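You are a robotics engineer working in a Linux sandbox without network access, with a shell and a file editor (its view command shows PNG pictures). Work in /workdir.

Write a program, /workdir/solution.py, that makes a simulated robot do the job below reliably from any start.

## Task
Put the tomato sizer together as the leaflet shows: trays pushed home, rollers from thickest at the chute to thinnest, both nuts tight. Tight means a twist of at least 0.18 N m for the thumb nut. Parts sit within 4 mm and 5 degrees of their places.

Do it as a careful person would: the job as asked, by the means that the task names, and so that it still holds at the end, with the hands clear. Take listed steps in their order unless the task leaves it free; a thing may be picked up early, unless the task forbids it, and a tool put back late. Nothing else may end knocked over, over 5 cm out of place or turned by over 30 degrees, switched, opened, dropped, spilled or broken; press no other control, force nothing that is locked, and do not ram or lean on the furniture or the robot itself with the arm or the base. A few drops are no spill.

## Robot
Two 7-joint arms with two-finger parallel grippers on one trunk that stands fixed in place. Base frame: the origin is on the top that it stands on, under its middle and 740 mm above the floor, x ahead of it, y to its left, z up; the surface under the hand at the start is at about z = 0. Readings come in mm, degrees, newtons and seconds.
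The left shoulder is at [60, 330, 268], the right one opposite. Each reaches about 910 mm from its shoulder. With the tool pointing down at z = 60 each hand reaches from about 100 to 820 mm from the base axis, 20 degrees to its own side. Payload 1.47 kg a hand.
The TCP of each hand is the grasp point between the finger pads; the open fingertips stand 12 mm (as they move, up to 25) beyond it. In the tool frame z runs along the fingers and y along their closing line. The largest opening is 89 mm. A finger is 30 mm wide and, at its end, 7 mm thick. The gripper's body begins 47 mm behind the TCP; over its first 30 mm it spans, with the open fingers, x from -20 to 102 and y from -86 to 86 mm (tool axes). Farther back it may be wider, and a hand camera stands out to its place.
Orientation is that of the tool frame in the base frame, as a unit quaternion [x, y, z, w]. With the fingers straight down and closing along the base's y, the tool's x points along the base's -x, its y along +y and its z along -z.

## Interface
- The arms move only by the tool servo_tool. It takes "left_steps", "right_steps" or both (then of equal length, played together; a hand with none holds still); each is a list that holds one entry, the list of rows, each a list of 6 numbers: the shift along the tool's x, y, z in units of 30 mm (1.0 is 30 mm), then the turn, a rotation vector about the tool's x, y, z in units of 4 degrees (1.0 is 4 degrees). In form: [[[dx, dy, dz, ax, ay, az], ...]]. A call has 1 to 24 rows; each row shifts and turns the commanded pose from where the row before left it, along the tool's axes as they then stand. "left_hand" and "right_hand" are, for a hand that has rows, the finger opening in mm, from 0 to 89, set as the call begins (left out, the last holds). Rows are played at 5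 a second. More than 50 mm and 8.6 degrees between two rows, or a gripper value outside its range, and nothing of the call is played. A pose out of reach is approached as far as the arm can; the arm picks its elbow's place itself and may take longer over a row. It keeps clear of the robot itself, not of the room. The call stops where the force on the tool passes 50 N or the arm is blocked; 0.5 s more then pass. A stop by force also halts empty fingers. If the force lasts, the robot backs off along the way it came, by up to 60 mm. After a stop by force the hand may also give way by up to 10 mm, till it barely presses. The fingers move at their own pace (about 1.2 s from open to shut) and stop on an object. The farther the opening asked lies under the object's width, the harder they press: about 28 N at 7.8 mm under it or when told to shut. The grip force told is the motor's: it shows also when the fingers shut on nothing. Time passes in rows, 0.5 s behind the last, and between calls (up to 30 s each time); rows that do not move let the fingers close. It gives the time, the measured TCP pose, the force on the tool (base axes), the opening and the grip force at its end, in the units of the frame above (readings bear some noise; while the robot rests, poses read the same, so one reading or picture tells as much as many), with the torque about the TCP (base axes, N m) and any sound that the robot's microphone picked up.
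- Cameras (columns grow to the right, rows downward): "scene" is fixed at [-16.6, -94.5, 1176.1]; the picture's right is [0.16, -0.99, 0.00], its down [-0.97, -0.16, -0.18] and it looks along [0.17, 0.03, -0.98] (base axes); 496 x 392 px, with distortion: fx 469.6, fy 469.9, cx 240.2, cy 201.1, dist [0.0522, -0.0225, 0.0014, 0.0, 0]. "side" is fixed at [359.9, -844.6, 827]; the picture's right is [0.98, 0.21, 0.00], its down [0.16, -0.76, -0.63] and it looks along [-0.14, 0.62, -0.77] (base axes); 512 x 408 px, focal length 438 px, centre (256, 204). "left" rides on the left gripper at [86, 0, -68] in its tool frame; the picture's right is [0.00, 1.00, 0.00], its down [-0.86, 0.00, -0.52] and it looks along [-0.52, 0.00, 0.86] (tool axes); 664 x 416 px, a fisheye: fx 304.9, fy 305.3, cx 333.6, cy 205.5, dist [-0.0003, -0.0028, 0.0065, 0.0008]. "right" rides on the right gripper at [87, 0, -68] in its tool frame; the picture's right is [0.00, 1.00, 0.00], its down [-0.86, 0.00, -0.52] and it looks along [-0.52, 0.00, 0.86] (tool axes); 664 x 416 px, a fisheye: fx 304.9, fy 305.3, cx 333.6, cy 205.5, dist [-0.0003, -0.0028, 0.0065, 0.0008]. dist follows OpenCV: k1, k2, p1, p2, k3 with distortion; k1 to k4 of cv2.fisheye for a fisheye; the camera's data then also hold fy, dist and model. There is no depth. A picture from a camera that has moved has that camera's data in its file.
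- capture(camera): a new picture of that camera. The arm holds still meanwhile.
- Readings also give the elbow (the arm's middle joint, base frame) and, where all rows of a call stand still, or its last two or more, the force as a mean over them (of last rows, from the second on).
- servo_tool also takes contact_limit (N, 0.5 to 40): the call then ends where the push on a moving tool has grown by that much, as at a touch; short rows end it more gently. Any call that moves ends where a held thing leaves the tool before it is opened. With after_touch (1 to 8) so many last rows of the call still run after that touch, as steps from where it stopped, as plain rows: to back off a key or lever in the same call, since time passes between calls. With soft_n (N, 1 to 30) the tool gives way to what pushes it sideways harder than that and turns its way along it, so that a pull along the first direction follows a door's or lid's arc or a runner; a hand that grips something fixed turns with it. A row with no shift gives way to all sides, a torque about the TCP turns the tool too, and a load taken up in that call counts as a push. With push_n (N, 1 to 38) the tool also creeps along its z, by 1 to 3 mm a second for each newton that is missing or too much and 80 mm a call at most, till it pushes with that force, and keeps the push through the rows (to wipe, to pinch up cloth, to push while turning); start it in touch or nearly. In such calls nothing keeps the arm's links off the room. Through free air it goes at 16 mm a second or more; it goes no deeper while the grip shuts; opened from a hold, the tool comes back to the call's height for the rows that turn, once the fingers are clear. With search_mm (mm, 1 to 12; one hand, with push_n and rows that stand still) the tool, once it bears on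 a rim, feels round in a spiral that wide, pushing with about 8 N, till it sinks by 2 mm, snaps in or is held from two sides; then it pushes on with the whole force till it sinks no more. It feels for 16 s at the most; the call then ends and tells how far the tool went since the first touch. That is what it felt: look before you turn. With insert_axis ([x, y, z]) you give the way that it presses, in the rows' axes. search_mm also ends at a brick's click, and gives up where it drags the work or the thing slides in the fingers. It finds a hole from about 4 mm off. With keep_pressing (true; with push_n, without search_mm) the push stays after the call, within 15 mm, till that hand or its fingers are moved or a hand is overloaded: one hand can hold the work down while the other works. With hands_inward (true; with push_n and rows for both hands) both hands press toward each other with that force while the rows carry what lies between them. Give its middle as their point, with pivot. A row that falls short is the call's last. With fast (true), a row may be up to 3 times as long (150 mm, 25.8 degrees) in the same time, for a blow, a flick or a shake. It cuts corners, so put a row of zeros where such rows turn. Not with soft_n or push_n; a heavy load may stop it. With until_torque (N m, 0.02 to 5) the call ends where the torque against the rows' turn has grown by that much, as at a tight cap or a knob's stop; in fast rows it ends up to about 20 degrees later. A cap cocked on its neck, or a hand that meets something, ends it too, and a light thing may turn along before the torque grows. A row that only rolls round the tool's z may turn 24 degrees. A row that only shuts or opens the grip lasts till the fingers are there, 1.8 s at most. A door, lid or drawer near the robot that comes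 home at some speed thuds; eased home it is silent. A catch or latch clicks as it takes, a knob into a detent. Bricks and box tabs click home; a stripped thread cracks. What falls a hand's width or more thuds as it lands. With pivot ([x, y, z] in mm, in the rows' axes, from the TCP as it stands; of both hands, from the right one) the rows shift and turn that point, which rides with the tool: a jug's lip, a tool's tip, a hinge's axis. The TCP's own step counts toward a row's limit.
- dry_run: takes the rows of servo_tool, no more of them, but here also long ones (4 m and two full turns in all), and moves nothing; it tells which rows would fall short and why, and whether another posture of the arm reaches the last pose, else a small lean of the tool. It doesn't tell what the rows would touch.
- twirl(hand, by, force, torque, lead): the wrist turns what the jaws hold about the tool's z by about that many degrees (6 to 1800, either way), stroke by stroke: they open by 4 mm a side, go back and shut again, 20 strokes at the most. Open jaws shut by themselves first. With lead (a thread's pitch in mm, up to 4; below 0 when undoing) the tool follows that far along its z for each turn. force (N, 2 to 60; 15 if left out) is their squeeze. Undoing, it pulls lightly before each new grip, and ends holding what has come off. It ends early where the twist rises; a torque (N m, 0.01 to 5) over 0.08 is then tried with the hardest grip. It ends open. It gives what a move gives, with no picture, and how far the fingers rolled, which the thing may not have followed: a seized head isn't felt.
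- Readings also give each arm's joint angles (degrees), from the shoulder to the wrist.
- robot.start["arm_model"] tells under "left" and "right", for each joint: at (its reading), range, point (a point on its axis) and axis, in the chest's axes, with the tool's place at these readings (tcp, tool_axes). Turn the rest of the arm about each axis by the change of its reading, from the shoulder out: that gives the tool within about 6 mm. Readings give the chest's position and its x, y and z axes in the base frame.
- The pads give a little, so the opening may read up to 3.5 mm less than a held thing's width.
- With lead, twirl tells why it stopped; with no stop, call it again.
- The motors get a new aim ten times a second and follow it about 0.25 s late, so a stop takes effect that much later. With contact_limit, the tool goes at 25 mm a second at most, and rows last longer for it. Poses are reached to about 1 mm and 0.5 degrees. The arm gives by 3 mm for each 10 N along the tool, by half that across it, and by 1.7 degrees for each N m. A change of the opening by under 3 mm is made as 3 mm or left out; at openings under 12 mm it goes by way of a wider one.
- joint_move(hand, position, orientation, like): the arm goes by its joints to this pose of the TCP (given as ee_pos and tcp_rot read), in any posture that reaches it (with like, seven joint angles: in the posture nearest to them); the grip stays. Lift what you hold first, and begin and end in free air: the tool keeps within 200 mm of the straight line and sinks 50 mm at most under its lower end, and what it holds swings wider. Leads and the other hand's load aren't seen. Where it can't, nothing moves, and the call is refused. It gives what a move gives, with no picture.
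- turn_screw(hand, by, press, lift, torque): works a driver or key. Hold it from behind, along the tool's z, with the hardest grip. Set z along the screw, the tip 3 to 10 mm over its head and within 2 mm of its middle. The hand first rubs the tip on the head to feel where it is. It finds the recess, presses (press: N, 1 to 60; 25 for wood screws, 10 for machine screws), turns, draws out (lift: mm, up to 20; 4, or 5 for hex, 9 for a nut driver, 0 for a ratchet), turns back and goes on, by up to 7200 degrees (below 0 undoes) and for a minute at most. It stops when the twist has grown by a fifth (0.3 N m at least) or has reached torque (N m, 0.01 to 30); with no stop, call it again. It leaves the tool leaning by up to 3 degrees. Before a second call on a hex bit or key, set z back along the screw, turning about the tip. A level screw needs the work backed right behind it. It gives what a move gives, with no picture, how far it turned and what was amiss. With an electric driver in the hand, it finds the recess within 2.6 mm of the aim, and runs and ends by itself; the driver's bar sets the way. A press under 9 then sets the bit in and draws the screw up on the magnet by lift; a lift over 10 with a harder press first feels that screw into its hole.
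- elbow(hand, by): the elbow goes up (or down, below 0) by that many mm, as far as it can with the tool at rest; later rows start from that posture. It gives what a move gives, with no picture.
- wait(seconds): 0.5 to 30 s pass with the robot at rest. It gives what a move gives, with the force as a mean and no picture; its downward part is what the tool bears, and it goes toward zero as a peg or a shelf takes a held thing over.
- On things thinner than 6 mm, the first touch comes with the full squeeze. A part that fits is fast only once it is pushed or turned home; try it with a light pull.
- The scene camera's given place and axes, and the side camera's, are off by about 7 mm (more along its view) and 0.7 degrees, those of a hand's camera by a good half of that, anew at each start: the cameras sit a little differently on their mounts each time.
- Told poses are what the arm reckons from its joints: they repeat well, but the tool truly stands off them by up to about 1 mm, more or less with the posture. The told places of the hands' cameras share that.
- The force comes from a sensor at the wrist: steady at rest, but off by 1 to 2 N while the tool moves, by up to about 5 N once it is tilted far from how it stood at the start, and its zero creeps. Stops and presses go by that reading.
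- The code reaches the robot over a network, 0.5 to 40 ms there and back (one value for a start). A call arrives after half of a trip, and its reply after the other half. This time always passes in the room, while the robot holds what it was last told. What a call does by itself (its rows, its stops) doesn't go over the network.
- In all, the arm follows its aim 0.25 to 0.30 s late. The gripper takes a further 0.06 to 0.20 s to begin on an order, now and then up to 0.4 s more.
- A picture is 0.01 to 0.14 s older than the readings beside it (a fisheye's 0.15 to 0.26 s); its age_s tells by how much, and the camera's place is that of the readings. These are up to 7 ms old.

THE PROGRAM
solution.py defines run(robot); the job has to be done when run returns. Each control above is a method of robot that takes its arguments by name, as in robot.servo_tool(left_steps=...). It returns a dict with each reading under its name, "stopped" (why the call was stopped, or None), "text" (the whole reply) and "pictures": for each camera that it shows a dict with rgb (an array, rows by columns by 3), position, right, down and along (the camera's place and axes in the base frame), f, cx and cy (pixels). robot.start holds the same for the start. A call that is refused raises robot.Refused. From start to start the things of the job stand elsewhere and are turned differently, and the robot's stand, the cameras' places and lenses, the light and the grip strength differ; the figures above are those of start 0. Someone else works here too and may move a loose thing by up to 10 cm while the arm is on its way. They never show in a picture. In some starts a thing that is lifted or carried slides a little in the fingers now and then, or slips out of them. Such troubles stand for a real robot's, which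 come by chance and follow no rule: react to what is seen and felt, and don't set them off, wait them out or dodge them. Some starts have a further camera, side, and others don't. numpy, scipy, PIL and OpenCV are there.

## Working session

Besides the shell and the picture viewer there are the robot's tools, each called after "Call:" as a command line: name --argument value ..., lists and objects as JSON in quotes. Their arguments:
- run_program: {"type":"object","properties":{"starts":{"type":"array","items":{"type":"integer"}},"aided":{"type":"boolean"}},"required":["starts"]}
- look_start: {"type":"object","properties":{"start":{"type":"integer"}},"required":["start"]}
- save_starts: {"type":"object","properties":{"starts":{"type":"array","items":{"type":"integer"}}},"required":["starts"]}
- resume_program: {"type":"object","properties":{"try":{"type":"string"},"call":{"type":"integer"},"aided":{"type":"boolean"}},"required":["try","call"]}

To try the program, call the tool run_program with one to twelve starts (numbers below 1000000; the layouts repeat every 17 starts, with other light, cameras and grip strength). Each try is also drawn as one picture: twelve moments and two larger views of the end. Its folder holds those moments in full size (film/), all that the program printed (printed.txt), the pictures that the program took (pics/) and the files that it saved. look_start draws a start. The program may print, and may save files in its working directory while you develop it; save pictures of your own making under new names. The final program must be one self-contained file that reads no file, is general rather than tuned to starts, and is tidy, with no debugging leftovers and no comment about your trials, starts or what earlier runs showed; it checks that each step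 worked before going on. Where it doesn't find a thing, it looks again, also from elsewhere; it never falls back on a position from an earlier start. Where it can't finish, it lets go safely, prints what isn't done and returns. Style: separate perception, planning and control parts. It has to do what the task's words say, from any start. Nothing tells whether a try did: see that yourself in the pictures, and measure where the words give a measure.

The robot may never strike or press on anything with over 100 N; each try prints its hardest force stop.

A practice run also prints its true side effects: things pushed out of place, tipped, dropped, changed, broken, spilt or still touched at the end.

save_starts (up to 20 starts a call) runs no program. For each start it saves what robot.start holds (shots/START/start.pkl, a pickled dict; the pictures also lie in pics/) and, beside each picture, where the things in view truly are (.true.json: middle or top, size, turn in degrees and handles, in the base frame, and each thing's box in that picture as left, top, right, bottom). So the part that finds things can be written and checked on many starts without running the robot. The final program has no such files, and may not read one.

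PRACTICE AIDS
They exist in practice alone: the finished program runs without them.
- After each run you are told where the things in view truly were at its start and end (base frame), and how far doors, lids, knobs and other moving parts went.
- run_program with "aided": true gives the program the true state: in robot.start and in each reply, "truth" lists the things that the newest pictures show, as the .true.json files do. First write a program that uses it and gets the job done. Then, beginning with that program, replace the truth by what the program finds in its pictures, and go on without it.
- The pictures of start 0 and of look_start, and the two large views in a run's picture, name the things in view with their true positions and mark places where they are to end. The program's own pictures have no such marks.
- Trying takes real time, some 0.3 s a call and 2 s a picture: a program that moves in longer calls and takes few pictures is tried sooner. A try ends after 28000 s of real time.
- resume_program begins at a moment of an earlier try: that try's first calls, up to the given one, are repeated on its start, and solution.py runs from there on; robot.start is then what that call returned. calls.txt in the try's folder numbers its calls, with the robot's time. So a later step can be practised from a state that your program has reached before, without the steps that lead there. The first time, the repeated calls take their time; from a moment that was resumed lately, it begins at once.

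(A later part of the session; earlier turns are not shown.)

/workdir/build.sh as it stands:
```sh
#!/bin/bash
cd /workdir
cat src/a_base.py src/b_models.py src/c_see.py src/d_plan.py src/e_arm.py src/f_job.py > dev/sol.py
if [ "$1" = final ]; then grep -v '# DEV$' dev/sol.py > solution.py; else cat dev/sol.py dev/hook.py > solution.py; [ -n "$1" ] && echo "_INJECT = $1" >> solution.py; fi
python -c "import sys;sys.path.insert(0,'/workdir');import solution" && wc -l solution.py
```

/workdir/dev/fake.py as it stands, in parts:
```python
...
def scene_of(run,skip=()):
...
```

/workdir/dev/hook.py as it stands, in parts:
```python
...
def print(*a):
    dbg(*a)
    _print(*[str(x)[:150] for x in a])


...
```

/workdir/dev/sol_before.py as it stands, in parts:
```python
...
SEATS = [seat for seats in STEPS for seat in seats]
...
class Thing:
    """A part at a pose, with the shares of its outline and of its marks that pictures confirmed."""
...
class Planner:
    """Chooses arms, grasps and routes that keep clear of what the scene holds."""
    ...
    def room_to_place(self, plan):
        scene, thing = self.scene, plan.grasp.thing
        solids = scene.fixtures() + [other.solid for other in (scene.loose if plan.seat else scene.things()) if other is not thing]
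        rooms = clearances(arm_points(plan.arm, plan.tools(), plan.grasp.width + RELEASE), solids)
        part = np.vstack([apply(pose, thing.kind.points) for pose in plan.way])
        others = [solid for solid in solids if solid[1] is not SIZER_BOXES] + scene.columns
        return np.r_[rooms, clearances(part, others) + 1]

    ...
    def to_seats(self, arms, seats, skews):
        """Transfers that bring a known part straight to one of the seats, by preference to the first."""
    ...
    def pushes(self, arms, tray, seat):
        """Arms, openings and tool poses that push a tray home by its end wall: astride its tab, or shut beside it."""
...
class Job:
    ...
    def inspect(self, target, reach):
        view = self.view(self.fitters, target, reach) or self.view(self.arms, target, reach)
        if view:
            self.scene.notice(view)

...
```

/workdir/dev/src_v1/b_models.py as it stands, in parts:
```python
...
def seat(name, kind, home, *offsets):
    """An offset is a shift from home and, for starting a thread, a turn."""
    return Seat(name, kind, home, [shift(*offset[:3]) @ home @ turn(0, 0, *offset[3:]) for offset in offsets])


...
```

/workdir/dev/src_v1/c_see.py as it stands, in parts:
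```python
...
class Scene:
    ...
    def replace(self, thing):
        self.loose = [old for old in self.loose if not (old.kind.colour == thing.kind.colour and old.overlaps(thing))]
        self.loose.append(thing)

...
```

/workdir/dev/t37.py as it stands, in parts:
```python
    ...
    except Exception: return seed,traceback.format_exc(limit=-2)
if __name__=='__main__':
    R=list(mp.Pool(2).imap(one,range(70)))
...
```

```bash
cd /workdir/dev; cat fake.py; cat > t41.py <<'E'
from fake import *
import sol_before, inspect, glob, multiprocessing as mp
sol.dbg=lambda *a:None
def one(run):
    out=[run]
    job=scene_of(run)
    for s in SEATS[:3]:
        p=next(iter(job.planner.to_seats(job.arms,[s],(0,3,-3))),None)
        out.append(p and (round(float(p.grasp.hand[0,3])),round(float(job.planner.room_to_place(p).min()),1)))
    if p:
        tray=Thing(p.seat.kind,p.way[-1])
        new=list(job.planner.pushes(job.arms,tray,p.seat))
        ns=dict(vars(sol));exec(inspect.getsource(sol_before.Planner.pushes).replace('\n    ','\n').lstrip(),ns)
        old=list(ns['pushes'](job.planner,job.arms,tray,p.seat))
        out.append((len(new),len(new)==len(old) and all(a[0] is b[0] and a[1]==b[1] and np.allclose(a[2],b[2]) for a,b in zip(new,old))))
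    return out
if __name__=='__main__':
    for o in mp.Pool(2).imap(one,[r[8:] for r in sorted(glob.glob('../runs/035_*'))]): print(*o)
E
timeout 500 python t41.py
```

```text
from h import *
import sol
sol.dbg=lambda *a:print(*a)
sol.note=lambda *a,**k:None
class FakeRobot:
    class Refused(Exception): pass
    def __init__(s,start): s.start=start
def scene_of(run,skip=()):
    L=load(run);start=L[0][2];job=Job(FakeRobot(start));S=job.scene
    F=[r['sizer'] for n,kw,r in L if n=='note' and 'sizer' in r][0];S.sizer=F
    for a in job.arms: a.sizer=F
    T={}
    for n,kw,r in L[:62]:
        for t in (r.get('truth') or []) if n!='note' else []: T.setdefault((t['name'],tuple(np.round(np.array(t['centre'])/20))),t)
    trays=list(TRAYS)
    for t in T.values():
        c=np.array(t['centre'],float);n=t['name']
        if 'tray' in n and trays: S.loose.append(Thing(trays.pop(0),shift(*c[:2])@turn(z=t['yaw']+90)@shift(14)))
        elif n=='roller rack': S.rack=shift(*c[:2])@turn(z=t['yaw']+90);S.rack_filled=4
        elif 'roller' in n and n in KINDS: S.loose.append(Thing(KINDS[n],shift(*c)@turn(z=t['yaw']+90)))
        elif n in KINDS: S.loose.append(Thing(KINDS[n],shift(*c[:2])@turn(z=t['yaw'])))
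        elif n=='leaflet' and S.leaflet is None: S.leaflet=shift(*c[:2])@turn(z=t['yaw']+90)@shift(-96)@SHEET
    return job
def fit_up_to(job,k):
    S=job.scene
    for seat in SEATS[:k]:
        S.forget(S.known(seat.kind)[0]);S.fitted[seat]=Thing(seat.kind,S.sizer@seat.home)
def show(plan):
    g=plan.grasp
    return (plan.arm.side,'seat' if plan.seat else 'aside','grasp slant',round(slant(g.tool@DOWN)),'w',g.width,g.opening,'-> slant',round(slant(plan.way[-1])),'tool',round(slant(plan.tools()[-1]@DOWN)),'fall',round(Thing(g.thing.kind,plan.way[-1]).lowest,1),'at',plan.way[-1][:2,3].round().tolist(),'settles',round(slant(g.thing.kind.settled(plan.way[-1]))))
035_start57 None None None
035_start58 None None None
035_start59 None None None
035_start60 None None None
035_start61 None None None
035_start62 None None None
035_start63 None None None
035_start64 None None None
035_start65 None None None
035_start66 None None None
035_start67 None None None
035_start68 None None None
```

```bash
cd /workdir/dev; sed -i "s#sorted(glob.glob('../runs/035_\*'))#sorted(glob.glob('../runs/03[234]_*'))#" t41.py; timeout 550 python t41.py
```

```text
032_start12 (-22, 9.0) (-14, 9.0) (-22, 9.0) (21, True)
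032_start13 (-26, 9.0) (-22, 9.0) (-26, 9.0) (42, True)
032_start5 (-26, 9.0) (-26, 9.0) (-22, 9.0) (42, True)multiprocessing.pool.RemoteTraceback: 
"""
Traceback (most recent call last):
  File "/workdir/dev/t41.py", line 6, in one
    job=scene_of(run)
  File "/workdir/dev/fake.py", line 10, in scene_of
    F=[r['sizer'] for n,kw,r in L if n=='note' and 'sizer' in r][0];S.sizer=F
      ~~~~~~~~~~~~~~~~~~~~~~~~~~~~~~~~~~~~~~~~~~~~~~~~~~~~~~~~~~^^^
IndexError: list index out of range
"""

The above exception was the direct cause of the following exception:

Traceback (most recent call last):
  File "/workdir/dev/t41.py", line 18, in <module>
    for o in mp.Pool(2).imap(one,[r[8:] for r in sorted(glob.glob('../runs/03[234]_*'))]): print(*o)
             ~~~~~~~~~~~~~~~^^^^^^^^^^^^^^^^^^^^^^^^^^^^^^^^^^^^^^^^^^^^^^^^^^^^^^^^^^^^^
IndexError: list index out of range
```

```bash
cd /workdir; ./build.sh final; rm -rf dev/src_v5; cp -r src dev/src_v5; md5sum solution.py; ls runs/035_start57; grep -m3 twirl runs/035_start57/calls.txt | cut -c1-300
```

```text
2313 solution.py
e75ed01a1aeeba194e724f226fe57e87  solution.py
calls.txt
dbg.txt
film
film.png
log.pkl
pics
printed.txt
solution.py
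295 599.4 s twirl
296 661.6 s twirl
297 686.1 s twirl
```

Call:
run_program --starts '[69,70,71,72,73,74,75,76,77,78,79,80]'

```text
start 69: the program ran to its end; ended at 967 s after 376 calls; force stops 0; side effects: none; picture: runs/036_start69/film.png
truly, at the start (base frame, mm): catch tray middle [297.0, -609.0, 17.0], turned -89.0 degrees; catch tray middle [238.0, -776.0, 17.0], turned 154.0 degrees; catch tray middle [203.0, -415.0, 17.0], turned 134.0 degrees; thickest roller middle [229.0, -51.0, 30.0], turned -50.0 degrees; thick roller middle [155.0, 38.0, 30.0], turned -50.0 degrees; thin roller middle [266.0, -96.0, 30.0], turned -50.0 degrees; thinnest roller middle [192.0, -7.0, 30.0], turned -50.0 degrees; keeper bar middle [417.0, -622.0, 6.0], turned -98.0 degrees; keeper bar middle [480.0, -620.0, 6.0], turned 94.0 degrees; thumb nut middle [439.0, -84.0, 9.0], turned -82.0 degrees; thumb nut middle [643.0, -34.0, 9.0], turned 125.0 degrees; roller rack middle [211.0, -30.0, 17.0], turned -50.0 degrees
truly, at the end (base frame, mm): catch tray middle [377.0, -297.0, 21.0], turned -90.0 degrees; catch tray middle [377.0, -355.0, 21.0], turned -90.0 degrees; catch tray middle [377.0, -413.0, 21.0], turned -90.0 degrees; thickest roller middle [401.0, -270.0, 70.0], turned -90.0 degrees; thick roller middle [400.0, -327.0, 70.0], turned -90.0 degrees; thin roller middle [400.0, -384.0, 70.0], turned -90.0 degrees; thinnest roller middle [401.0, -440.0, 70.0], turned -90.0 degrees; keeper bar middle [348.0, -355.0, 84.0], turned 90.0 degrees; keeper bar middle [453.0, -356.0, 84.0], turned 90.0 degrees; thumb nut middle [452.0, -355.0, 99.0], turned -123.0 degrees; thumb nut middle [348.0, -355.0, 99.0], turned -174.0 degrees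; cover flange middle [420.0, 675.0, 9.0], turned -90.0 degrees
Trying again: the fingers didn't close on the green tray.
Trying again: the part slipped out of the right hand.
The sizer is put together.

start 70: the program ran to its end; ended at 970 s after 350 calls; force stops 0; side effects: none; picture: runs/036_start70/film.png
truly, at the start (base frame, mm): catch tray middle [201.0, -246.0, 17.0], turned -101.0 degrees; catch tray middle [264.0, -367.0, 17.0], turned -132.0 degrees; catch tray middle [227.0, -96.0, 17.0], turned -99.0 degrees; thickest roller middle [216.0, 242.0, 30.0], turned -105.0 degrees; thick roller middle [245.0, 354.0, 30.0], turned -105.0 degrees; thin roller middle [201.0, 186.0, 30.0], turned -105.0 degrees; thinnest roller middle [231.0, 298.0, 30.0], turned -105.0 degrees; keeper bar middle [405.0, -337.0, 6.0], turned -93.0 degrees; keeper bar middle [446.0, -304.0, 6.0], turned -91.0 degrees; thumb nut middle [587.0, 341.0, 9.0], turned 25.0 degrees; thumb nut middle [557.0, 414.0, 9.0], turned -143.0 degrees; leaflet middle [591.0, 58.0, 133.0], turned -87.0 degrees; roller rack middle [223.0, 270.0, 17.0], turned -105.0 degrees
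truly, at the end (base frame, mm): catch tray middle [377.0, 102.0, 21.0], turned -90.0 degrees; catch tray middle [377.0, 46.0, 21.0], turned -90.0 degrees; catch tray middle [377.0, -14.0, 21.0], turned -90.0 degrees; thickest roller middle [401.0, 129.0, 70.0], turned -90.0 degrees; thick roller middle [401.0, 72.0, 70.0], turned -90.0 degrees; thin roller middle [399.0, 17.0, 70.0], turned -90.0 degrees; thinnest roller middle [399.0, -39.0, 70.0], turned -90.0 degrees; keeper bar middle [453.0, 44.0, 84.0], turned -90.0 degrees; keeper bar middle [348.0, 46.0, 84.0], turned -90.0 degrees; thumb nut middle [452.0, 45.0, 99.0], turned 9.0 degrees; thumb nut middle [348.0, 45.0, 99.0], turned 117.0 degrees; guide roller middle [265.0, 660.0, 25.0], turned -90.0 degrees; guide roller middle [265.0, 590.0, 25.0], turned -90.0 degrees; retaining cap middle [345.0, 660.0, 8.0], turned -90.0 degrees; retaining cap middle [345.0, 590.0, 8.0], turned -90.0 degrees; peel plate middle [425.0, 625.0, 36.0], turned -90.0 degrees
The sizer is put together.

start 71: the program ran to its end; ended at 1051 s after 392 calls; force stops 0; side effects: none; picture: runs/036_start71/film.png
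truly, at the start (base frame, mm): catch tray middle [343.0, -479.0, 17.0], turned -14.0 degrees; catch tray middle [80.0, -499.0, 17.0], turned -105.0 degrees; catch tray middle [198.0, -207.0, 17.0], turned 23.0 degrees; thickest roller middle [226.0, 166.0, 30.0], turned -127.0 degrees; thick roller middle [295.0, 259.0, 30.0], turned -127.0 degrees; thin roller middle [192.0, 119.0, 30.0], turned -127.0 degrees; thinnest roller middle [261.0, 212.0, 30.0], turned -127.0 degrees; keeper bar middle [420.0, -462.0, 6.0], turned -91.0 degrees; keeper bar middle [475.0, -492.0, 6.0], turned -90.0 degrees; thumb nut middle [473.0, 47.0, 9.0], turned 103.0 degrees; thumb nut middle [494.0, 176.0, 9.0], turned -45.0 degrees; leaflet middle [610.0, -175.0, 133.0], turned -90.0 degrees; roller rack middle [243.0, 189.0, 17.0], turned -127.0 degrees
truly, at the end (base frame, mm): catch tray middle [377.0, -97.0, 21.0], turned -90.0 degrees; catch tray middle [377.0, -155.0, 21.0], turned -90.0 degrees; catch tray middle [377.0, -213.0, 21.0], turned -90.0 degrees; thickest roller middle [400.0, -71.0, 70.0], turned -90.0 degrees; thick roller middle [399.0, -127.0, 70.0], turned -90.0 degrees; thin roller middle [399.0, -183.0, 70.0], turned -90.0 degrees; thinnest roller middle [399.0, -239.0, 70.0], turned 90.0 degrees; keeper bar middle [452.0, -156.0, 84.0], turned 90.0 degrees; keeper bar middle [348.0, -155.0, 84.0], turned 90.0 degrees; thumb nut middle [348.0, -155.0, 99.0], turned 61.0 degrees; thumb nut middle [452.0, -155.0, 99.0], turned -139.0 degrees; guide roller middle [265.0, 460.0, 25.0], turned -90.0 degrees; guide roller middle [265.0, 390.0, 25.0], turned -90.0 degrees; retaining cap middle [345.0, 460.0, 8.0], turned -90.0 degrees
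Trying again: the fingers don't get down to the keeper bar.
The sizer is put together.

start 72: the program ran to its end; ended at 979 s after 413 calls; force stops 0; side effects: none; picture: runs/036_start72/film.png
truly, at the start (base frame, mm): catch tray middle [220.0, -467.0, 17.0], turned 63.0 degrees; catch tray middle [292.0, -624.0, 17.0], turned -40.0 degrees; catch tray middle [252.0, -316.0, 17.0], turned 53.0 degrees; thickest roller middle [186.0, 98.0, 30.0], turned -106.0 degrees; thick roller middle [217.0, 209.0, 30.0], turned -106.0 degrees; thin roller middle [170.0, 42.0, 30.0], turned -106.0 degrees; thinnest roller middle [201.0, 153.0, 30.0], turned -106.0 degrees; keeper bar middle [420.0, -456.0, 6.0], turned -85.0 degrees; keeper bar middle [614.0, -536.0, 6.0], turned -133.0 degrees; thumb nut middle [422.0, 74.0, 9.0], turned 35.0 degrees; thumb nut middle [323.0, 175.0, 9.0], turned -98.0 degrees; roller rack middle [193.0, 125.0, 17.0], turned -106.0 degrees; leaflet middle [621.0, -173.0, 133.0], turned -87.0 degrees
truly, at the end (base frame, mm): catch tray middle [377.0, -97.0, 21.0], turned -90.0 degrees; catch tray middle [377.0, -155.0, 21.0], turned -90.0 degrees; catch tray middle [377.0, -213.0, 21.0], turned -90.0 degrees; thickest roller middle [400.0, -71.0, 70.0], turned -90.0 degrees; thick roller middle [400.0, -127.0, 70.0], turned -90.0 degrees; thin roller middle [399.0, -183.0, 70.0], turned -90.0 degrees; thinnest roller middle [400.0, -239.0, 70.0], turned 90.0 degrees; keeper bar middle [452.0, -155.0, 84.0], turned 90.0 degrees; keeper bar middle [348.0, -155.0, 84.0], turned -90.0 degrees; thumb nut middle [348.0, -155.0, 99.0], turned 173.0 degrees; thumb nut middle [452.0, -155.0, 99.0], turned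 -21.0 degrees; guide roller middle [265.0, 460.0, 25.0], turned -90.0 degrees; hub flange middle [280.0, 875.0, 25.0], turned -90.0 degrees; guide roller middle [265.0, 390.0, 25.0], turned -90.0 degrees; retaining cap middle [345.0, 460.0, 8.0], turned -90.0 degrees
The sizer is put together.

start 73: the program ran to its end; ended at 1352 s after 543 calls; force stops 0; side effects: none; picture: runs/036_start73/film.png
truly, at the start (base frame, mm): catch tray middle [198.0, -286.0, 17.0], turned -112.0 degrees; catch tray middle [400.0, -244.0, 17.0], turned -117.0 degrees; catch tray middle [171.0, -119.0, 17.0], turned 143.0 degrees; thickest roller middle [281.0, 317.0, 30.0], turned -65.0 degrees; thick roller middle [231.0, 422.0, 30.0], turned -65.0 degrees; thin roller middle [305.0, 264.0, 30.0], turned -65.0 degrees; thinnest roller middle [256.0, 369.0, 30.0], turned -65.0 degrees; keeper bar middle [338.0, -413.0, 6.0], turned -11.0 degrees; keeper bar middle [524.0, -348.0, 6.0], turned -93.0 degrees; thumb nut middle [531.0, 285.0, 9.0], turned -97.0 degrees; thumb nut middle [457.0, 387.0, 9.0], turned -148.0 degrees; roller rack middle [269.0, 342.0, 17.0], turned -65.0 degrees; leaflet middle [606.0, 23.0, 133.0], turned -90.0 degrees
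truly, at the end (base frame, mm): catch tray middle [377.0, 103.0, 21.0], turned -90.0 degrees; catch tray middle [377.0, 45.0, 21.0], turned -90.0 degrees; catch tray middle [377.0, -14.0, 21.0], turned -90.0 degrees; thickest roller middle [401.0, 129.0, 70.0], turned -90.0 degrees; thick roller middle [399.0, 72.0, 70.0], turned -90.0 degrees; thin roller middle [399.0, 17.0, 70.0], turned -90.0 degrees; thinnest roller middle [401.0, -39.0, 70.0], turned -90.0 degrees; keeper bar middle [348.0, 46.0, 84.0], turned 90.0 degrees; keeper bar middle [453.0, 45.0, 84.0], turned -90.0 degrees; thumb nut middle [452.0, 45.0, 99.0], turned -168.0 degrees; thumb nut middle [349.0, 248.0, 14.0], turned 112.0 degrees; guide roller middle [265.0, 660.0, 25.0], turned -90.0 degrees; guide roller middle [265.0, 590.0, 25.0], turned -90.0 degrees; retaining cap middle [345.0, 660.0, 8.0], turned -90.0 degrees; retaining cap middle [345.0, 590.0, 8.0], turned -90.0 degrees; peel plate middle [425.0, 625.0, 36.0], turned -90.0 degrees
Trying again: the part slipped out of the right hand.
Trying again: the part slipped out of the left hand.
Trying again: no hand can take the thumb nut.
Trying again: no hand can take the thumb nut.
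Trying again: no hand can take the thumb nut.
Trying again: no hand can take the thumb nut.
Trying again: no hand can take the thumb nut.
Trying again: no hand can take the thumb nut.
Trying again: no hand can take the thumb nut.
Trying again: no hand can take the thumb nut.
Trying again: no hand can take the thumb nut.
Giving up: no hand can take the thumb nut.
Not done: front thumb nut.

start 74: the program ran to its end; ended at 1071 s after 417 calls; force stops 0; side effects: none; picture: runs/036_start74/film.png
truly, at the start (base frame, mm): catch tray middle [256.0, -358.0, 17.0], turned -69.0 degrees; catch tray middle [343.0, -504.0, 17.0], turned 10.0 degrees; catch tray middle [161.0, -108.0, 17.0], turned -135.0 degrees; thickest roller middle [280.0, 209.0, 30.0], turned -74.0 degrees; thick roller middle [248.0, 320.0, 30.0], turned -74.0 degrees; thin roller middle [296.0, 153.0, 30.0], turned -74.0 degrees; thinnest roller middle [264.0, 264.0, 30.0], turned -74.0 degrees; keeper bar middle [433.0, -405.0, 6.0], turned -83.0 degrees; keeper bar middle [492.0, -313.0, 6.0], turned -95.0 degrees; thumb nut middle [429.0, 163.0, 9.0], turned 133.0 degrees; thumb nut middle [395.0, 342.0, 9.0], turned 36.0 degrees; roller rack middle [272.0, 236.0, 17.0], turned -74.0 degrees; leaflet middle [629.0, -55.0, 133.0], turned -90.0 degrees
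truly, at the end (base frame, mm): catch tray middle [377.0, 2.0, 21.0], turned -90.0 degrees; catch tray middle [377.0, -56.0, 21.0], turned -90.0 degrees; catch tray middle [377.0, -114.0, 21.0], turned -90.0 degrees; thickest roller middle [400.0, 29.0, 70.0], turned -90.0 degrees; thick roller middle [400.0, -27.0, 70.0], turned -90.0 degrees; thin roller middle [399.0, -83.0, 70.0], turned -90.0 degrees; thinnest roller middle [399.0, -139.0, 70.0], turned 90.0 degrees; keeper bar middle [348.0, -56.0, 84.0], turned 90.0 degrees; keeper bar middle [453.0, -56.0, 84.0], turned -90.0 degrees; thumb nut middle [348.0, -55.0, 99.0], turned -19.0 degrees; thumb nut middle [452.0, -55.0, 99.0], turned -49.0 degrees; guide roller middle [265.0, 560.0, 25.0], turned -90.0 degrees; guide roller middle [265.0, 490.0, 25.0], turned -90.0 degrees; retaining cap middle [345.0, 560.0, 8.0], turned -90.0 degrees; retaining cap middle [345.0, 490.0, 8.0], turned -90.0 degrees; peel plate middle [425.0, 525.0, 36.0], turned -90.0 degrees
Trying again: the part slipped out of the left hand.
The sizer is put together.

start 75: the program ran to its end; ended at 1054 s after 423 calls; force stops 0; side effects: none; picture: runs/036_start75/film.png
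truly, at the start (base frame, mm): catch tray middle [314.0, -376.0, 17.0], turned -103.0 degrees; catch tray middle [227.0, -510.0, 17.0], turned -79.0 degrees; catch tray middle [159.0, -193.0, 17.0], turned 152.0 degrees; thickest roller middle [243.0, 218.0, 30.0], turned -86.0 degrees; thick roller middle [235.0, 334.0, 30.0], turned -86.0 degrees; thin roller middle [247.0, 160.0, 30.0], turned -86.0 degrees; thinnest roller middle [239.0, 276.0, 30.0], turned -86.0 degrees; keeper bar middle [419.0, -382.0, 6.0], turned -94.0 degrees; keeper bar middle [513.0, -385.0, 6.0], turned -71.0 degrees; thumb nut middle [342.0, 186.0, 9.0], turned 83.0 degrees; thumb nut middle [366.0, 336.0, 9.0], turned 87.0 degrees; roller rack middle [241.0, 246.0, 17.0], turned -86.0 degrees; leaflet middle [603.0, -33.0, 133.0], turned -87.0 degrees
truly, at the end (base frame, mm): catch tray middle [377.0, 3.0, 21.0], turned -90.0 degrees; catch tray middle [377.0, -54.0, 21.0], turned -90.0 degrees; catch tray middle [377.0, -114.0, 21.0], turned -90.0 degrees; thickest roller middle [401.0, 28.0, 70.0], turned -90.0 degrees; thick roller middle [401.0, -27.0, 70.0], turned -90.0 degrees; thin roller middle [399.0, -84.0, 70.0], turned -90.0 degrees; thinnest roller middle [400.0, -139.0, 70.0], turned 90.0 degrees; keeper bar middle [453.0, -55.0, 84.0], turned -90.0 degrees; keeper bar middle [348.0, -55.0, 84.0], turned 90.0 degrees; thumb nut middle [348.0, -55.0, 99.0], turned 81.0 degrees; thumb nut middle [452.0, -55.0, 99.0], turned 47.0 degrees; guide roller middle [265.0, 560.0, 25.0], turned -90.0 degrees; guide roller middle [265.0, 490.0, 25.0], turned -90.0 degrees; retaining cap middle [345.0, 560.0, 8.0], turned -90.0 degrees; retaining cap middle [345.0, 490.0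, 8.0], turned -90.0 degrees; peel plate middle [425.0, 525.0, 36.0], turned -90.0 degrees
Trying again: the part slipped out of the right hand.
The sizer is put together.

start 76: the program ran to its end; ended at 1005 s after 394 calls; force stops 0; side effects: none; picture: runs/036_start76/film.png
truly, at the start (base frame, mm): catch tray middle [251.0, -298.0, 17.0], turned 91.0 degrees; catch tray middle [303.0, -431.0, 17.0], turned 81.0 degrees; catch tray middle [134.0, -47.0, 17.0], turned -144.0 degrees; thickest roller middle [336.0, 296.0, 30.0], turned -85.0 degrees; thick roller middle [326.0, 411.0, 30.0], turned -85.0 degrees; thin roller middle [341.0, 238.0, 30.0], turned -85.0 degrees; thinnest roller middle [331.0, 353.0, 30.0], turned -85.0 degrees; keeper bar middle [403.0, -318.0, 6.0], turned -92.0 degrees; keeper bar middle [547.0, -344.0, 6.0], turned 147.0 degrees; thumb nut middle [457.0, 203.0, 9.0], turned 172.0 degrees; thumb nut middle [455.0, 437.0, 9.0], turned 145.0 degrees; roller rack middle [334.0, 324.0, 17.0], turned -85.0 degrees; leaflet middle [624.0, -2.0, 133.0], turned -92.0 degrees; retaining cap middle [345.0, 540.0, 8.0], turned -90.0 degrees; guide roller middle [265.0, 540.0, 25.0], turned -90.0 degrees; peel plate middle [425.0, 575.0, 36.0], turned -90.0 degrees
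truly, at the end (base frame, mm): catch tray middle [377.0, 53.0, 21.0], turned -90.0 degrees; catch tray middle [377.0, -5.0, 21.0], turned -90.0 degrees; catch tray middle [377.0, -64.0, 21.0], turned -90.0 degrees; thickest roller middle [400.0, 79.0, 70.0], turned -90.0 degrees; thick roller middle [400.0, 23.0, 70.0], turned -90.0 degrees; thin roller middle [400.0, -33.0, 70.0], turned -90.0 degrees; thinnest roller middle [401.0, -89.0, 70.0], turned -90.0 degrees; keeper bar middle [349.0, -6.0, 84.0], turned -90.0 degrees; keeper bar middle [452.0, -4.0, 84.0], turned -90.0 degrees; thumb nut middle [348.0, -5.0, 99.0], turned 62.0 degrees; thumb nut middle [452.0, -5.0, 99.0], turned 109.0 degrees; guide roller middle [265.0, 610.0, 25.0], turned -90.0 degrees; guide roller middle [265.0, 540.0, 25.0], turned -90.0 degrees; retaining cap middle [345.0, 610.0, 8.0], turned -90.0 degrees; retaining cap middle [345.0, 540.0, 8.0], turned -90.0 degrees; peel plate middle [425.0, 575.0, 36.0], turned -90.0 degrees
Trying again: the part slipped out of the right hand.
The sizer is put together.

start 77: the program ran to its end; ended at 948 s after 349 calls; force stops 0; side effects: none; picture: runs/036_start77/film.png
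truly, at the start (base frame, mm): catch tray middle [312.0, -436.0, 17.0], turned -118.0 degrees; catch tray middle [310.0, -572.0, 17.0], turned -103.0 degrees; catch tray middle [238.0, -189.0, 17.0], turned 29.0 degrees; thickest roller middle [206.0, 121.0, 30.0], turned -94.0 degrees; thick roller middle [213.0, 237.0, 30.0], turned -94.0 degrees; thin roller middle [203.0, 63.0, 30.0], turned -94.0 degrees; thinnest roller middle [210.0, 179.0, 30.0], turned -94.0 degrees; keeper bar middle [424.0, -502.0, 6.0], turned -92.0 degrees; keeper bar middle [567.0, -514.0, 6.0], turned -137.0 degrees; thumb nut middle [390.0, 139.0, 9.0], turned -124.0 degrees; thumb nut middle [439.0, 211.0, 9.0], turned 127.0 degrees; leaflet middle [629.0, -155.0, 133.0], turned -90.0 degrees; roller rack middle [208.0, 149.0, 17.0], turned -94.0 degrees
truly, at the end (base frame, mm): catch tray middle [377.0, -97.0, 21.0], turned -91.0 degrees; catch tray middle [377.0, -154.0, 21.0], turned -90.0 degrees; catch tray middle [377.0, -212.0, 21.0], turned -90.0 degrees; thickest roller middle [400.0, -71.0, 70.0], turned -90.0 degrees; thick roller middle [400.0, -127.0, 70.0], turned -90.0 degrees; thin roller middle [399.0, -183.0, 70.0], turned -90.0 degrees; thinnest roller middle [400.0, -239.0, 70.0], turned 90.0 degrees; keeper bar middle [348.0, -155.0, 84.0], turned 90.0 degrees; keeper bar middle [453.0, -155.0, 84.0], turned -90.0 degrees; thumb nut middle [452.0, -155.0, 99.0], turned 162.0 degrees; thumb nut middle [348.0, -155.0, 99.0], turned 112.0 degrees; guide roller middle [265.0, 460.0, 25.0], turned -90.0 degrees; hub flange middle [280.0, 875.0, 25.0], turned -90.0 degrees; guide roller middle [265.0, 390.0, 25.0], turned -90.0 degrees; retaining cap middle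 [345.0, 460.0, 8.0], turned -90.0 degrees
The sizer is put together.

start 78: the program ran to its end; ended at 836 s after 322 calls; force stops 0; side effects: none; picture: runs/036_start78/film.png
truly, at the start (base frame, mm): catch tray middle [354.0, -751.0, 17.0], turned 93.0 degrees; catch tray middle [192.0, -828.0, 17.0], turned -62.0 degrees; catch tray middle [192.0, -560.0, 17.0], turned -73.0 degrees; thickest roller middle [210.0, -159.0, 30.0], turned -77.0 degrees; thick roller middle [185.0, -46.0, 30.0], turned -77.0 degrees; thin roller middle [223.0, -216.0, 30.0], turned -77.0 degrees; thinnest roller middle [198.0, -103.0, 30.0], turned -77.0 degrees; keeper bar middle [501.0, -768.0, 6.0], turned -89.0 degrees; keeper bar middle [460.0, -761.0, 6.0], turned -88.0 degrees; thumb nut middle [467.0, -205.0, 9.0], turned -90.0 degrees; thumb nut middle [511.0, -132.0, 9.0], turned -165.0 degrees; peel plate middle [425.0, 125.0, 36.0], turned -90.0 degrees; plate stand middle [425.0, 125.0, 8.0], turned -90.0 degrees; retaining cap middle [345.0, 90.0, 8.0], turned -90.0 degrees; guide roller middle [265.0, 90.0, 25.0], turned -90.0 degrees; retaining cap middle [345.0, 160.0, 8.0], turned -90.0 degrees
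truly, at the end (base frame, mm): catch tray middle [377.0, -397.0, 21.0], turned -90.0 degrees; catch tray middle [377.0, -454.0, 21.0], turned -90.0 degrees; catch tray middle [377.0, -513.0, 21.0], turned -90.0 degrees; thickest roller middle [401.0, -371.0, 70.0], turned -90.0 degrees; thick roller middle [400.0, -426.0, 70.0], turned -90.0 degrees; thin roller middle [400.0, -483.0, 70.0], turned -90.0 degrees; thinnest roller middle [399.0, -539.0, 70.0], turned -90.0 degrees; keeper bar middle [349.0, -455.0, 84.0], turned -90.0 degrees; keeper bar middle [453.0, -455.0, 84.0], turned -90.0 degrees; thumb nut middle [452.0, -455.0, 99.0], turned -132.0 degrees; thumb nut middle [348.0, -455.0, 99.0], turned 121.0 degrees; basil label roll middle [275.0, 690.0, 23.0], turned -90.0 degrees; hub flange middle [280.0, 575.0, 25.0], turned -90.0 degrees; cover flange middle [420.0, 575.0, 9.0], turned -90.0 degrees
The sizer is put together.

start 79: the program ran to its end; ended at 1131 s after 432 calls; force stops 0; side effects: none; picture: runs/036_start79/film.png
truly, at the start (base frame, mm): catch tray middle [219.0, -307.0, 17.0], turned 46.0 degrees; catch tray middle [211.0, -471.0, 17.0], turned 62.0 degrees; catch tray middle [85.0, -104.0, 17.0], turned -103.0 degrees; thickest roller middle [176.0, 121.0, 30.0], turned -109.0 degrees; thick roller middle [215.0, 231.0, 30.0], turned -109.0 degrees; thin roller middle [157.0, 66.0, 30.0], turned -109.0 degrees; thinnest roller middle [195.0, 176.0, 30.0], turned -109.0 degrees; keeper bar middle [382.0, -380.0, 6.0], turned -104.0 degrees; keeper bar middle [471.0, -368.0, 6.0], turned 86.0 degrees; thumb nut middle [368.0, 318.0, 9.0], turned 98.0 degrees; thumb nut middle [406.0, 226.0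, 9.0], turned -90.0 degrees; leaflet middle [546.0, 11.0, 133.0], turned -92.0 degrees; roller rack middle [186.0, 148.0, 17.0], turned -109.0 degrees
truly, at the end (base frame, mm): catch tray middle [327.0, 3.0, 21.0], turned -89.0 degrees; catch tray middle [327.0, -55.0, 21.0], turned -90.0 degrees; catch tray middle [327.0, -113.0, 21.0], turned -90.0 degrees; thickest roller middle [350.0, 29.0, 70.0], turned -90.0 degrees; thick roller middle [351.0, -27.0, 70.0], turned -90.0 degrees; thin roller middle [350.0, -83.0, 70.0], turned -90.0 degrees; thinnest roller middle [351.0, -139.0, 70.0], turned -90.0 degrees; keeper bar middle [403.0, -54.0, 84.0], turned -90.0 degrees; keeper bar middle [298.0, -55.0, 84.0], turned -90.0 degrees; thumb nut middle [402.0, -55.0, 99.0], turned -11.0 degrees; thumb nut middle [298.0, -55.0, 99.0], turned -169.0 degrees; guide roller middle [215.0, 560.0, 25.0], turned -90.0 degrees; guide roller middle [215.0, 490.0, 25.0], turned -90.0 degrees; retaining cap middle [295.0, 560.0, 8.0], turned -90.0 degrees; retaining cap middle [295.0, 490.0, 8.0], turned -90.0 degrees; peel plate middle [375.0, 525.0, 36.0], turned -90.0 degrees
Trying again: the fingers didn't close on the green tray.
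Trying again: the part slipped out of the right hand.
The sizer is put together.

start 80: the program ran to its end; ended at 898 s after 347 calls; force stops 0; side effects: none; picture: runs/036_start80/film.png
truly, at the start (base frame, mm): catch tray middle [117.0, -714.0, 17.0], turned -162.0 degrees; catch tray middle [342.0, -869.0, 17.0], turned -139.0 degrees; catch tray middle [253.0, -640.0, 17.0], turned 91.0 degrees; thickest roller middle [259.0, -147.0, 30.0], turned -55.0 degrees; thick roller middle [193.0, -51.0, 30.0], turned -55.0 degrees; thin roller middle [292.0, -194.0, 30.0], turned -55.0 degrees; thinnest roller middle [226.0, -99.0, 30.0], turned -55.0 degrees; keeper bar middle [569.0, -777.0, 6.0], turned 111.0 degrees; keeper bar middle [463.0, -767.0, 6.0], turned -75.0 degrees; thumb nut middle [412.0, -209.0, 9.0], turned -140.0 degrees; thumb nut middle [568.0, -111.0, 9.0], turned 41.0 degrees; guide roller middle [265.0, 90.0, 25.0], turned -90.0 degrees; roller rack middle [243.0, -123.0, 17.0], turned -55.0 degrees; retaining cap middle [345.0, 90.0, 8.0], turned -90.0 degrees; peel plate middle [425.0, 125.0, 36.0], turned -90.0 degrees; guide roller middle [265.0, 160.0, 25.0], turned -90.0 degrees
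truly, at the end (base frame, mm): catch tray middle [377.0, -397.0, 21.0], turned -90.0 degrees; catch tray middle [377.0, -455.0, 21.0], turned -90.0 degrees; catch tray middle [377.0, -513.0, 21.0], turned -90.0 degrees; thickest roller middle [401.0, -371.0, 70.0], turned -90.0 degrees; thick roller middle [400.0, -428.0, 70.0], turned -90.0 degrees; thin roller middle [400.0, -484.0, 70.0], turned -90.0 degrees; thinnest roller middle [400.0, -540.0, 70.0], turned -90.0 degrees; keeper bar middle [348.0, -455.0, 84.0], turned 90.0 degrees; keeper bar middle [453.0, -455.0, 84.0], turned -90.0 degrees; thumb nut middle [348.0, -455.0, 99.0], turned 135.0 degrees; thumb nut middle [452.0, -455.0, 99.0], turned -3.0 degrees; basil label roll middle [275.0, 690.0, 23.0], turned -90.0 degrees; hub flange middle [280.0, 575.0, 25.0], turned -90.0 degrees; cover flange middle [420.0, 575.0, 9.0], turned -90.0 degrees
Trying again: the keeper bar has slid in the fingers.
The sizer is put together.
```

```bash
cd /workdir; md5sum solution.py; ls runs/036_start73 runs/036_start73/film; ls runs/036_start73/pics | tail -12; cat runs/036_start73/printed.txt | head -5; tail -5 runs/036_start73/calls.txt
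```

```text
e75ed01a1aeeba194e724f226fe57e87  solution.py
runs/036_start73:
calls.txt
film
film.png
pics
printed.txt
solution.py

runs/036_start73/film:
00_0s.png
01_36s.png
02_90s.png
03_142s.png
04_203s.png
05_288s.png
06_401s.png
07_556s.png
08_853s.png
09_1006s.png
10_1201s.png
11_1352s.png
568_left.json
568_left.png
573_left.json
573_left.png
578_left.json
578_left.png
586_left.json
586_left.png
590_left.json
590_left.png
595_left.json
595_left.png
Trying again: the part slipped out of the right hand.
Trying again: the part slipped out of the left hand.
Trying again: no hand can take the thumb nut.
Trying again: no hand can take the thumb nut.
Trying again: no hand can take the thumb nut.
539 1320.6 s servo_tool
540 1321.6 s wait
541 1321.6 s capture
542 1350.7 s servo_tool
543 1352.1 s servo_tool
```

View /workdir/runs/036_start73/film.png

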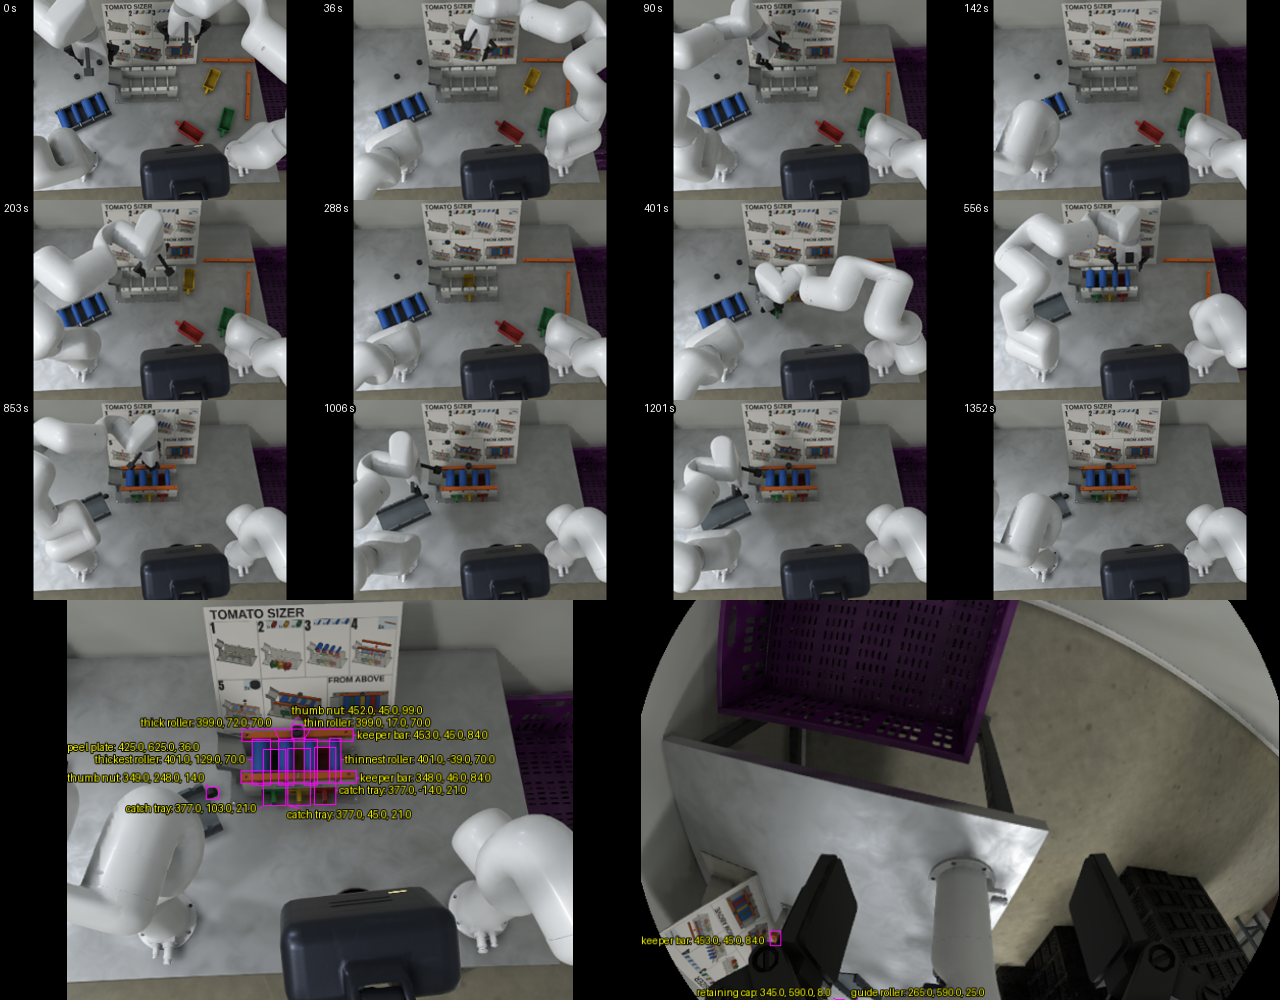

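```bash
cd /workdir; python - <<'E'
import cv2,numpy as np
ims=[cv2.imread(f'runs/036_start73/pics/{n}_left.png') for n in (586,590,595,568)]
cv2.imwrite('v/m1.png',np.vstack([np.hstack(ims[:2]),np.hstack(ims[2:])]))
E
grep -n "capture\|twirl" runs/036_start73/calls.txt | sed -n '38,70p' | cut -d: -f2 | tr '\n' ';'
```

```text
232 467.1 s capture;240 483.6 s capture;247 494.0 s capture;251 498.1 s capture;259 512.4 s capture;266 522.9 s capture;270 529.2 s capture;278 545.3 s capture;285 556.3 s capture;292 574.1 s capture;297 582.2 s capture;302 590.5 s capture;309 601.3 s capture;313 607.5 s capture;318 615.6 s capture;323 625.4 s capture;330 636.8 s capture;336 652.6 s capture;341 660.8 s capture;351 677.3 s capture;356 685.6 s capture;360 691.5 s capture;365 703.9 s capture;370 712.0 s capture;375 719.4 s capture;381 790.8 s twirl;382 853.4 s twirl;383 878.2 s twirl;388 883.5 s capture;396 917.0 s capture;400 921.1 s capture;405 929.4 s capture;413 966.9 s capture;
```

View /workdir/v/m1.png

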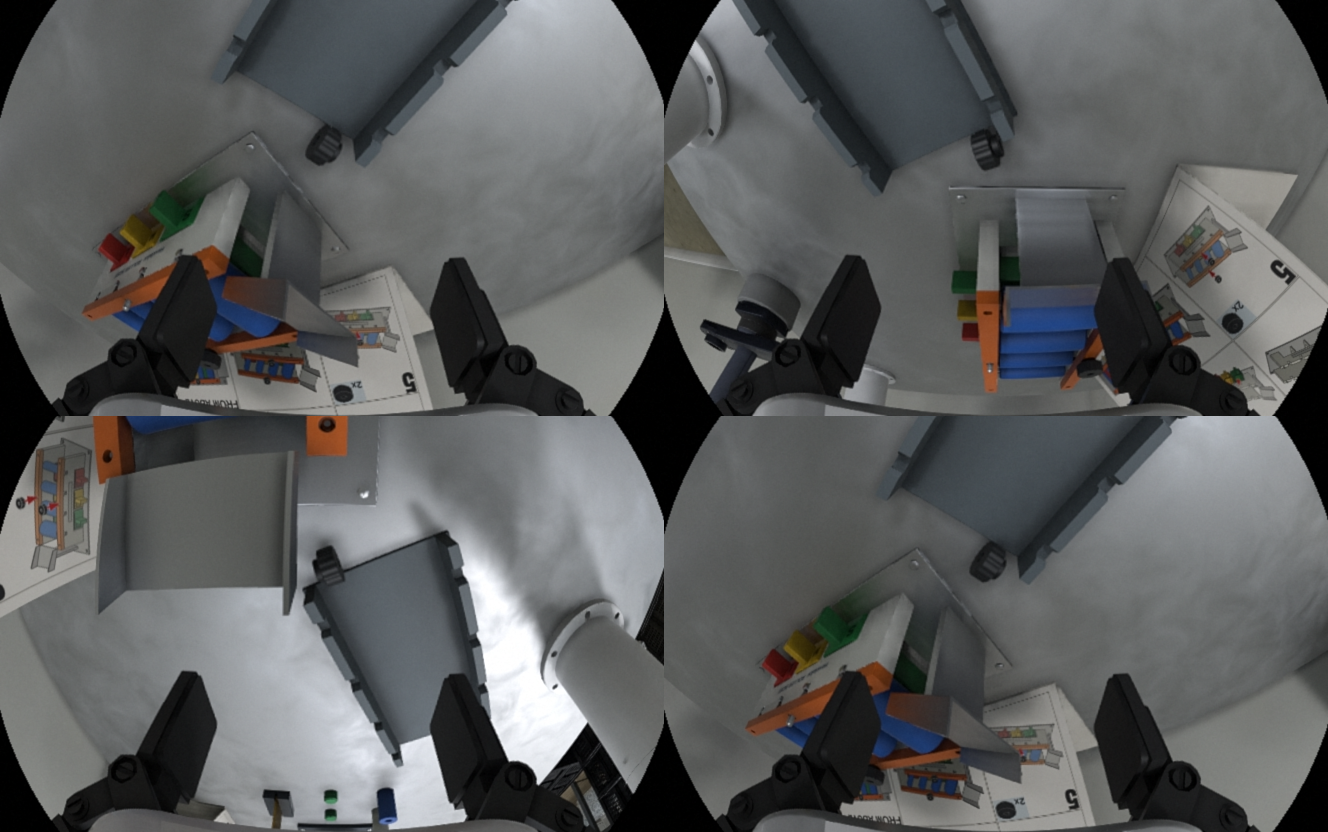

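```bash
cd /workdir/dev; cat ../runs/036_start73/pics/595_left.json; echo; cat h.py | head -60; cat t24.py
```

```text
{"position": [349.5, 168.7, 216.2], "right": [-1.0, -0.0048, -0.0002], "down": [-0.0042, 0.8578, 0.5139], "along": [-0.0023, 0.5139, -0.8578], "f": 304.9, "cx": 333.6, "cy": 205.5, "fy": 305.3, "dist": [-0.0003, -0.0028, 0.0065, 0.0008], "model": "fisheye", "age_s": 0.167}
from t import *
KINDS={k.name:k for k in TRAYS+ROLLERS+[BAR,NUT]}
def load(run):
    r=glob.glob(f'/workdir/runs/{run}');return pickle.load(open(r[0]+'/log.pkl','rb'))
def shots(run):
    L=load(run);last=L[0][2];mounts={}
    for n,kw,r in L:
        if n=='note' and 'mount' in r: mounts[r['side']]=r['mount']
    for i,(n,kw,r) in enumerate(L):
        if n=='capture':
            c=kw['camera']
            def make(c=c,r=r,last=last,i=i):
                p=full(r['pictures'][c]);v=View(p,toolof(last,c),last[c+'_finger_gap'],mounts.get(c,HAND_CAMERA)) if c in('left','right') else View(p)
                v.side=c;v.truth=r.get('truth');v.n=i;return v
            nxt=L[i+1] if i+1<len(L) else (None,None,None)
            yield i,c,last,make,(nxt[1],nxt[2]) if nxt[0]=='note' else (None,None),r.get('truth')
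        elif n!='note' and 'left_ee_pos' in r: last=r
def pic(run,n):
    c=[s for s in shots(run) if s[0]<=n];return c[-1][3]()
def calls(run,a,b):
    L=load(run)
    for i in range(a,min(b,len(L))):
        n,kw,r=L[i]
        if n in('note','capture'): print(i,n,kw);continue
        h='left' if any(k.startswith('left') for k in kw) or kw.get('hand')=='left' else 'right'
        o={k:v for k,v in kw.items() if 'steps' not in k};ex=[l[:260] for l in r.get('text','').split('\n') if not l.startswith(('time','left_','right_','chest','left joints','right joints'))]
        print(i,n,len(kw.get(h+'_steps',[[]])[0]),o,*([r['time'],r[h+'_ee_pos'],r[h+'_contact_force'],r[h+'_finger_gap'],np.round(r[h+'_joint angles']).astype(int)] if 'time' in r and n!='dry_run' else []),ex)
if __name__=='__main__':
    if sys.argv[1]=='calls': calls(sys.argv[2],int(sys.argv[3]),int(sys.argv[4]))
    if sys.argv[1]=='pics':
        ims=[]
        for a in sys.argv[2:]:
            if '_' in a: run=a;continue
            v=pic(run,int(a));im=np.ascontiguousarray(bgr(v)[::-1,::-1] if v.tool is not None else bgr(v));cv2.putText(im,f'{run} {v.n}',(5,400),0,.6,(0,255,255),2);ims.append(im)
        mont(ims,3 if len(ims)>4 else 2,'v/m1.png',.8 if len(ims)>4 else 1)
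    if sys.argv[1]=='crops':
        ims=[];w=int(sys.argv[2])
        for a in sys.argv[3:]:
            if '_' in a: run=a;continue
            v=pic(run,int(a));im=bgr(v);c=v.project(apply(v.tool,[0,0,17 if v.gap<60 else 85])[None])[0].astype(int)
            im=cv2.copyMakeBorder(im,w,w,w,w,0)[c[1]:c[1]+2*w,c[0]:c[0]+2*w][::-1,::-1];im=cv2.resize(im,(300,300),interpolation=cv2.INTER_CUBIC);cv2.putText(im,f'{run[4:]} {v.n}',(5,290),0,.5,(0,255,255),1);ims.append(im)
        mont(ims,6,'v/m1.png')
# plans for the scenes of examine notes: RUN:n
from t17 import *
np.set_printoptions(precision=1,suppress=True,linewidth=200)
def job_at(run,n):
    C=[c for c in cases(run) if c[1]<=n];_,i,r,V=C[-1]
    job=Job(FakeRobot(load(run)[0][2]));S=job.scene=restore(r);job.planner=Planner(S)
    for a in job.arms: a.sizer=S.sizer
    kind=KINDS[r['kind']];t=locate(mk(r,V),kind,r['target'],S.cover(kind.colour))
    if t: S.add(t)
    return job,t
def plan_of(job):
    seats=job.due();seats=seats if seats[0].kind.family=='tray' else seats[:1]
    for plans in job.transfers(seats):
        for p in itertools.islice(plans,60):
            if job.planner.route(p.arm,shift(z=HOVER)@job.planner.way_out(p.grasp.thing)@p.grasp.tool,p.tools()[0],p.grasp): return p
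if __name__=='__main__':
  for a in sys.argv[1:]:
    run,n=a.split(':');job,t=job_at(run,int(n));t0=time.time();S=job.scene
    print(a,t and (t.kind.name,apply(inverse(S.sizer),t.middle),round(bearing((inverse(S.sizer)@t.pose)[:,0])),round(slant(t.pose))))
    p=plan_of(job)
    print('  ',round(time.time()-t0,1),p and (p.grasp.thing.kind.name,show(p),p.grasp.lengthwise,'tip',apply(p.grasp.hand,[0,0,24]),job.planner.way_out(p.grasp.thing)[:3,3],job.planner.room_to_pick(p.arm,p.grasp).min()))
```

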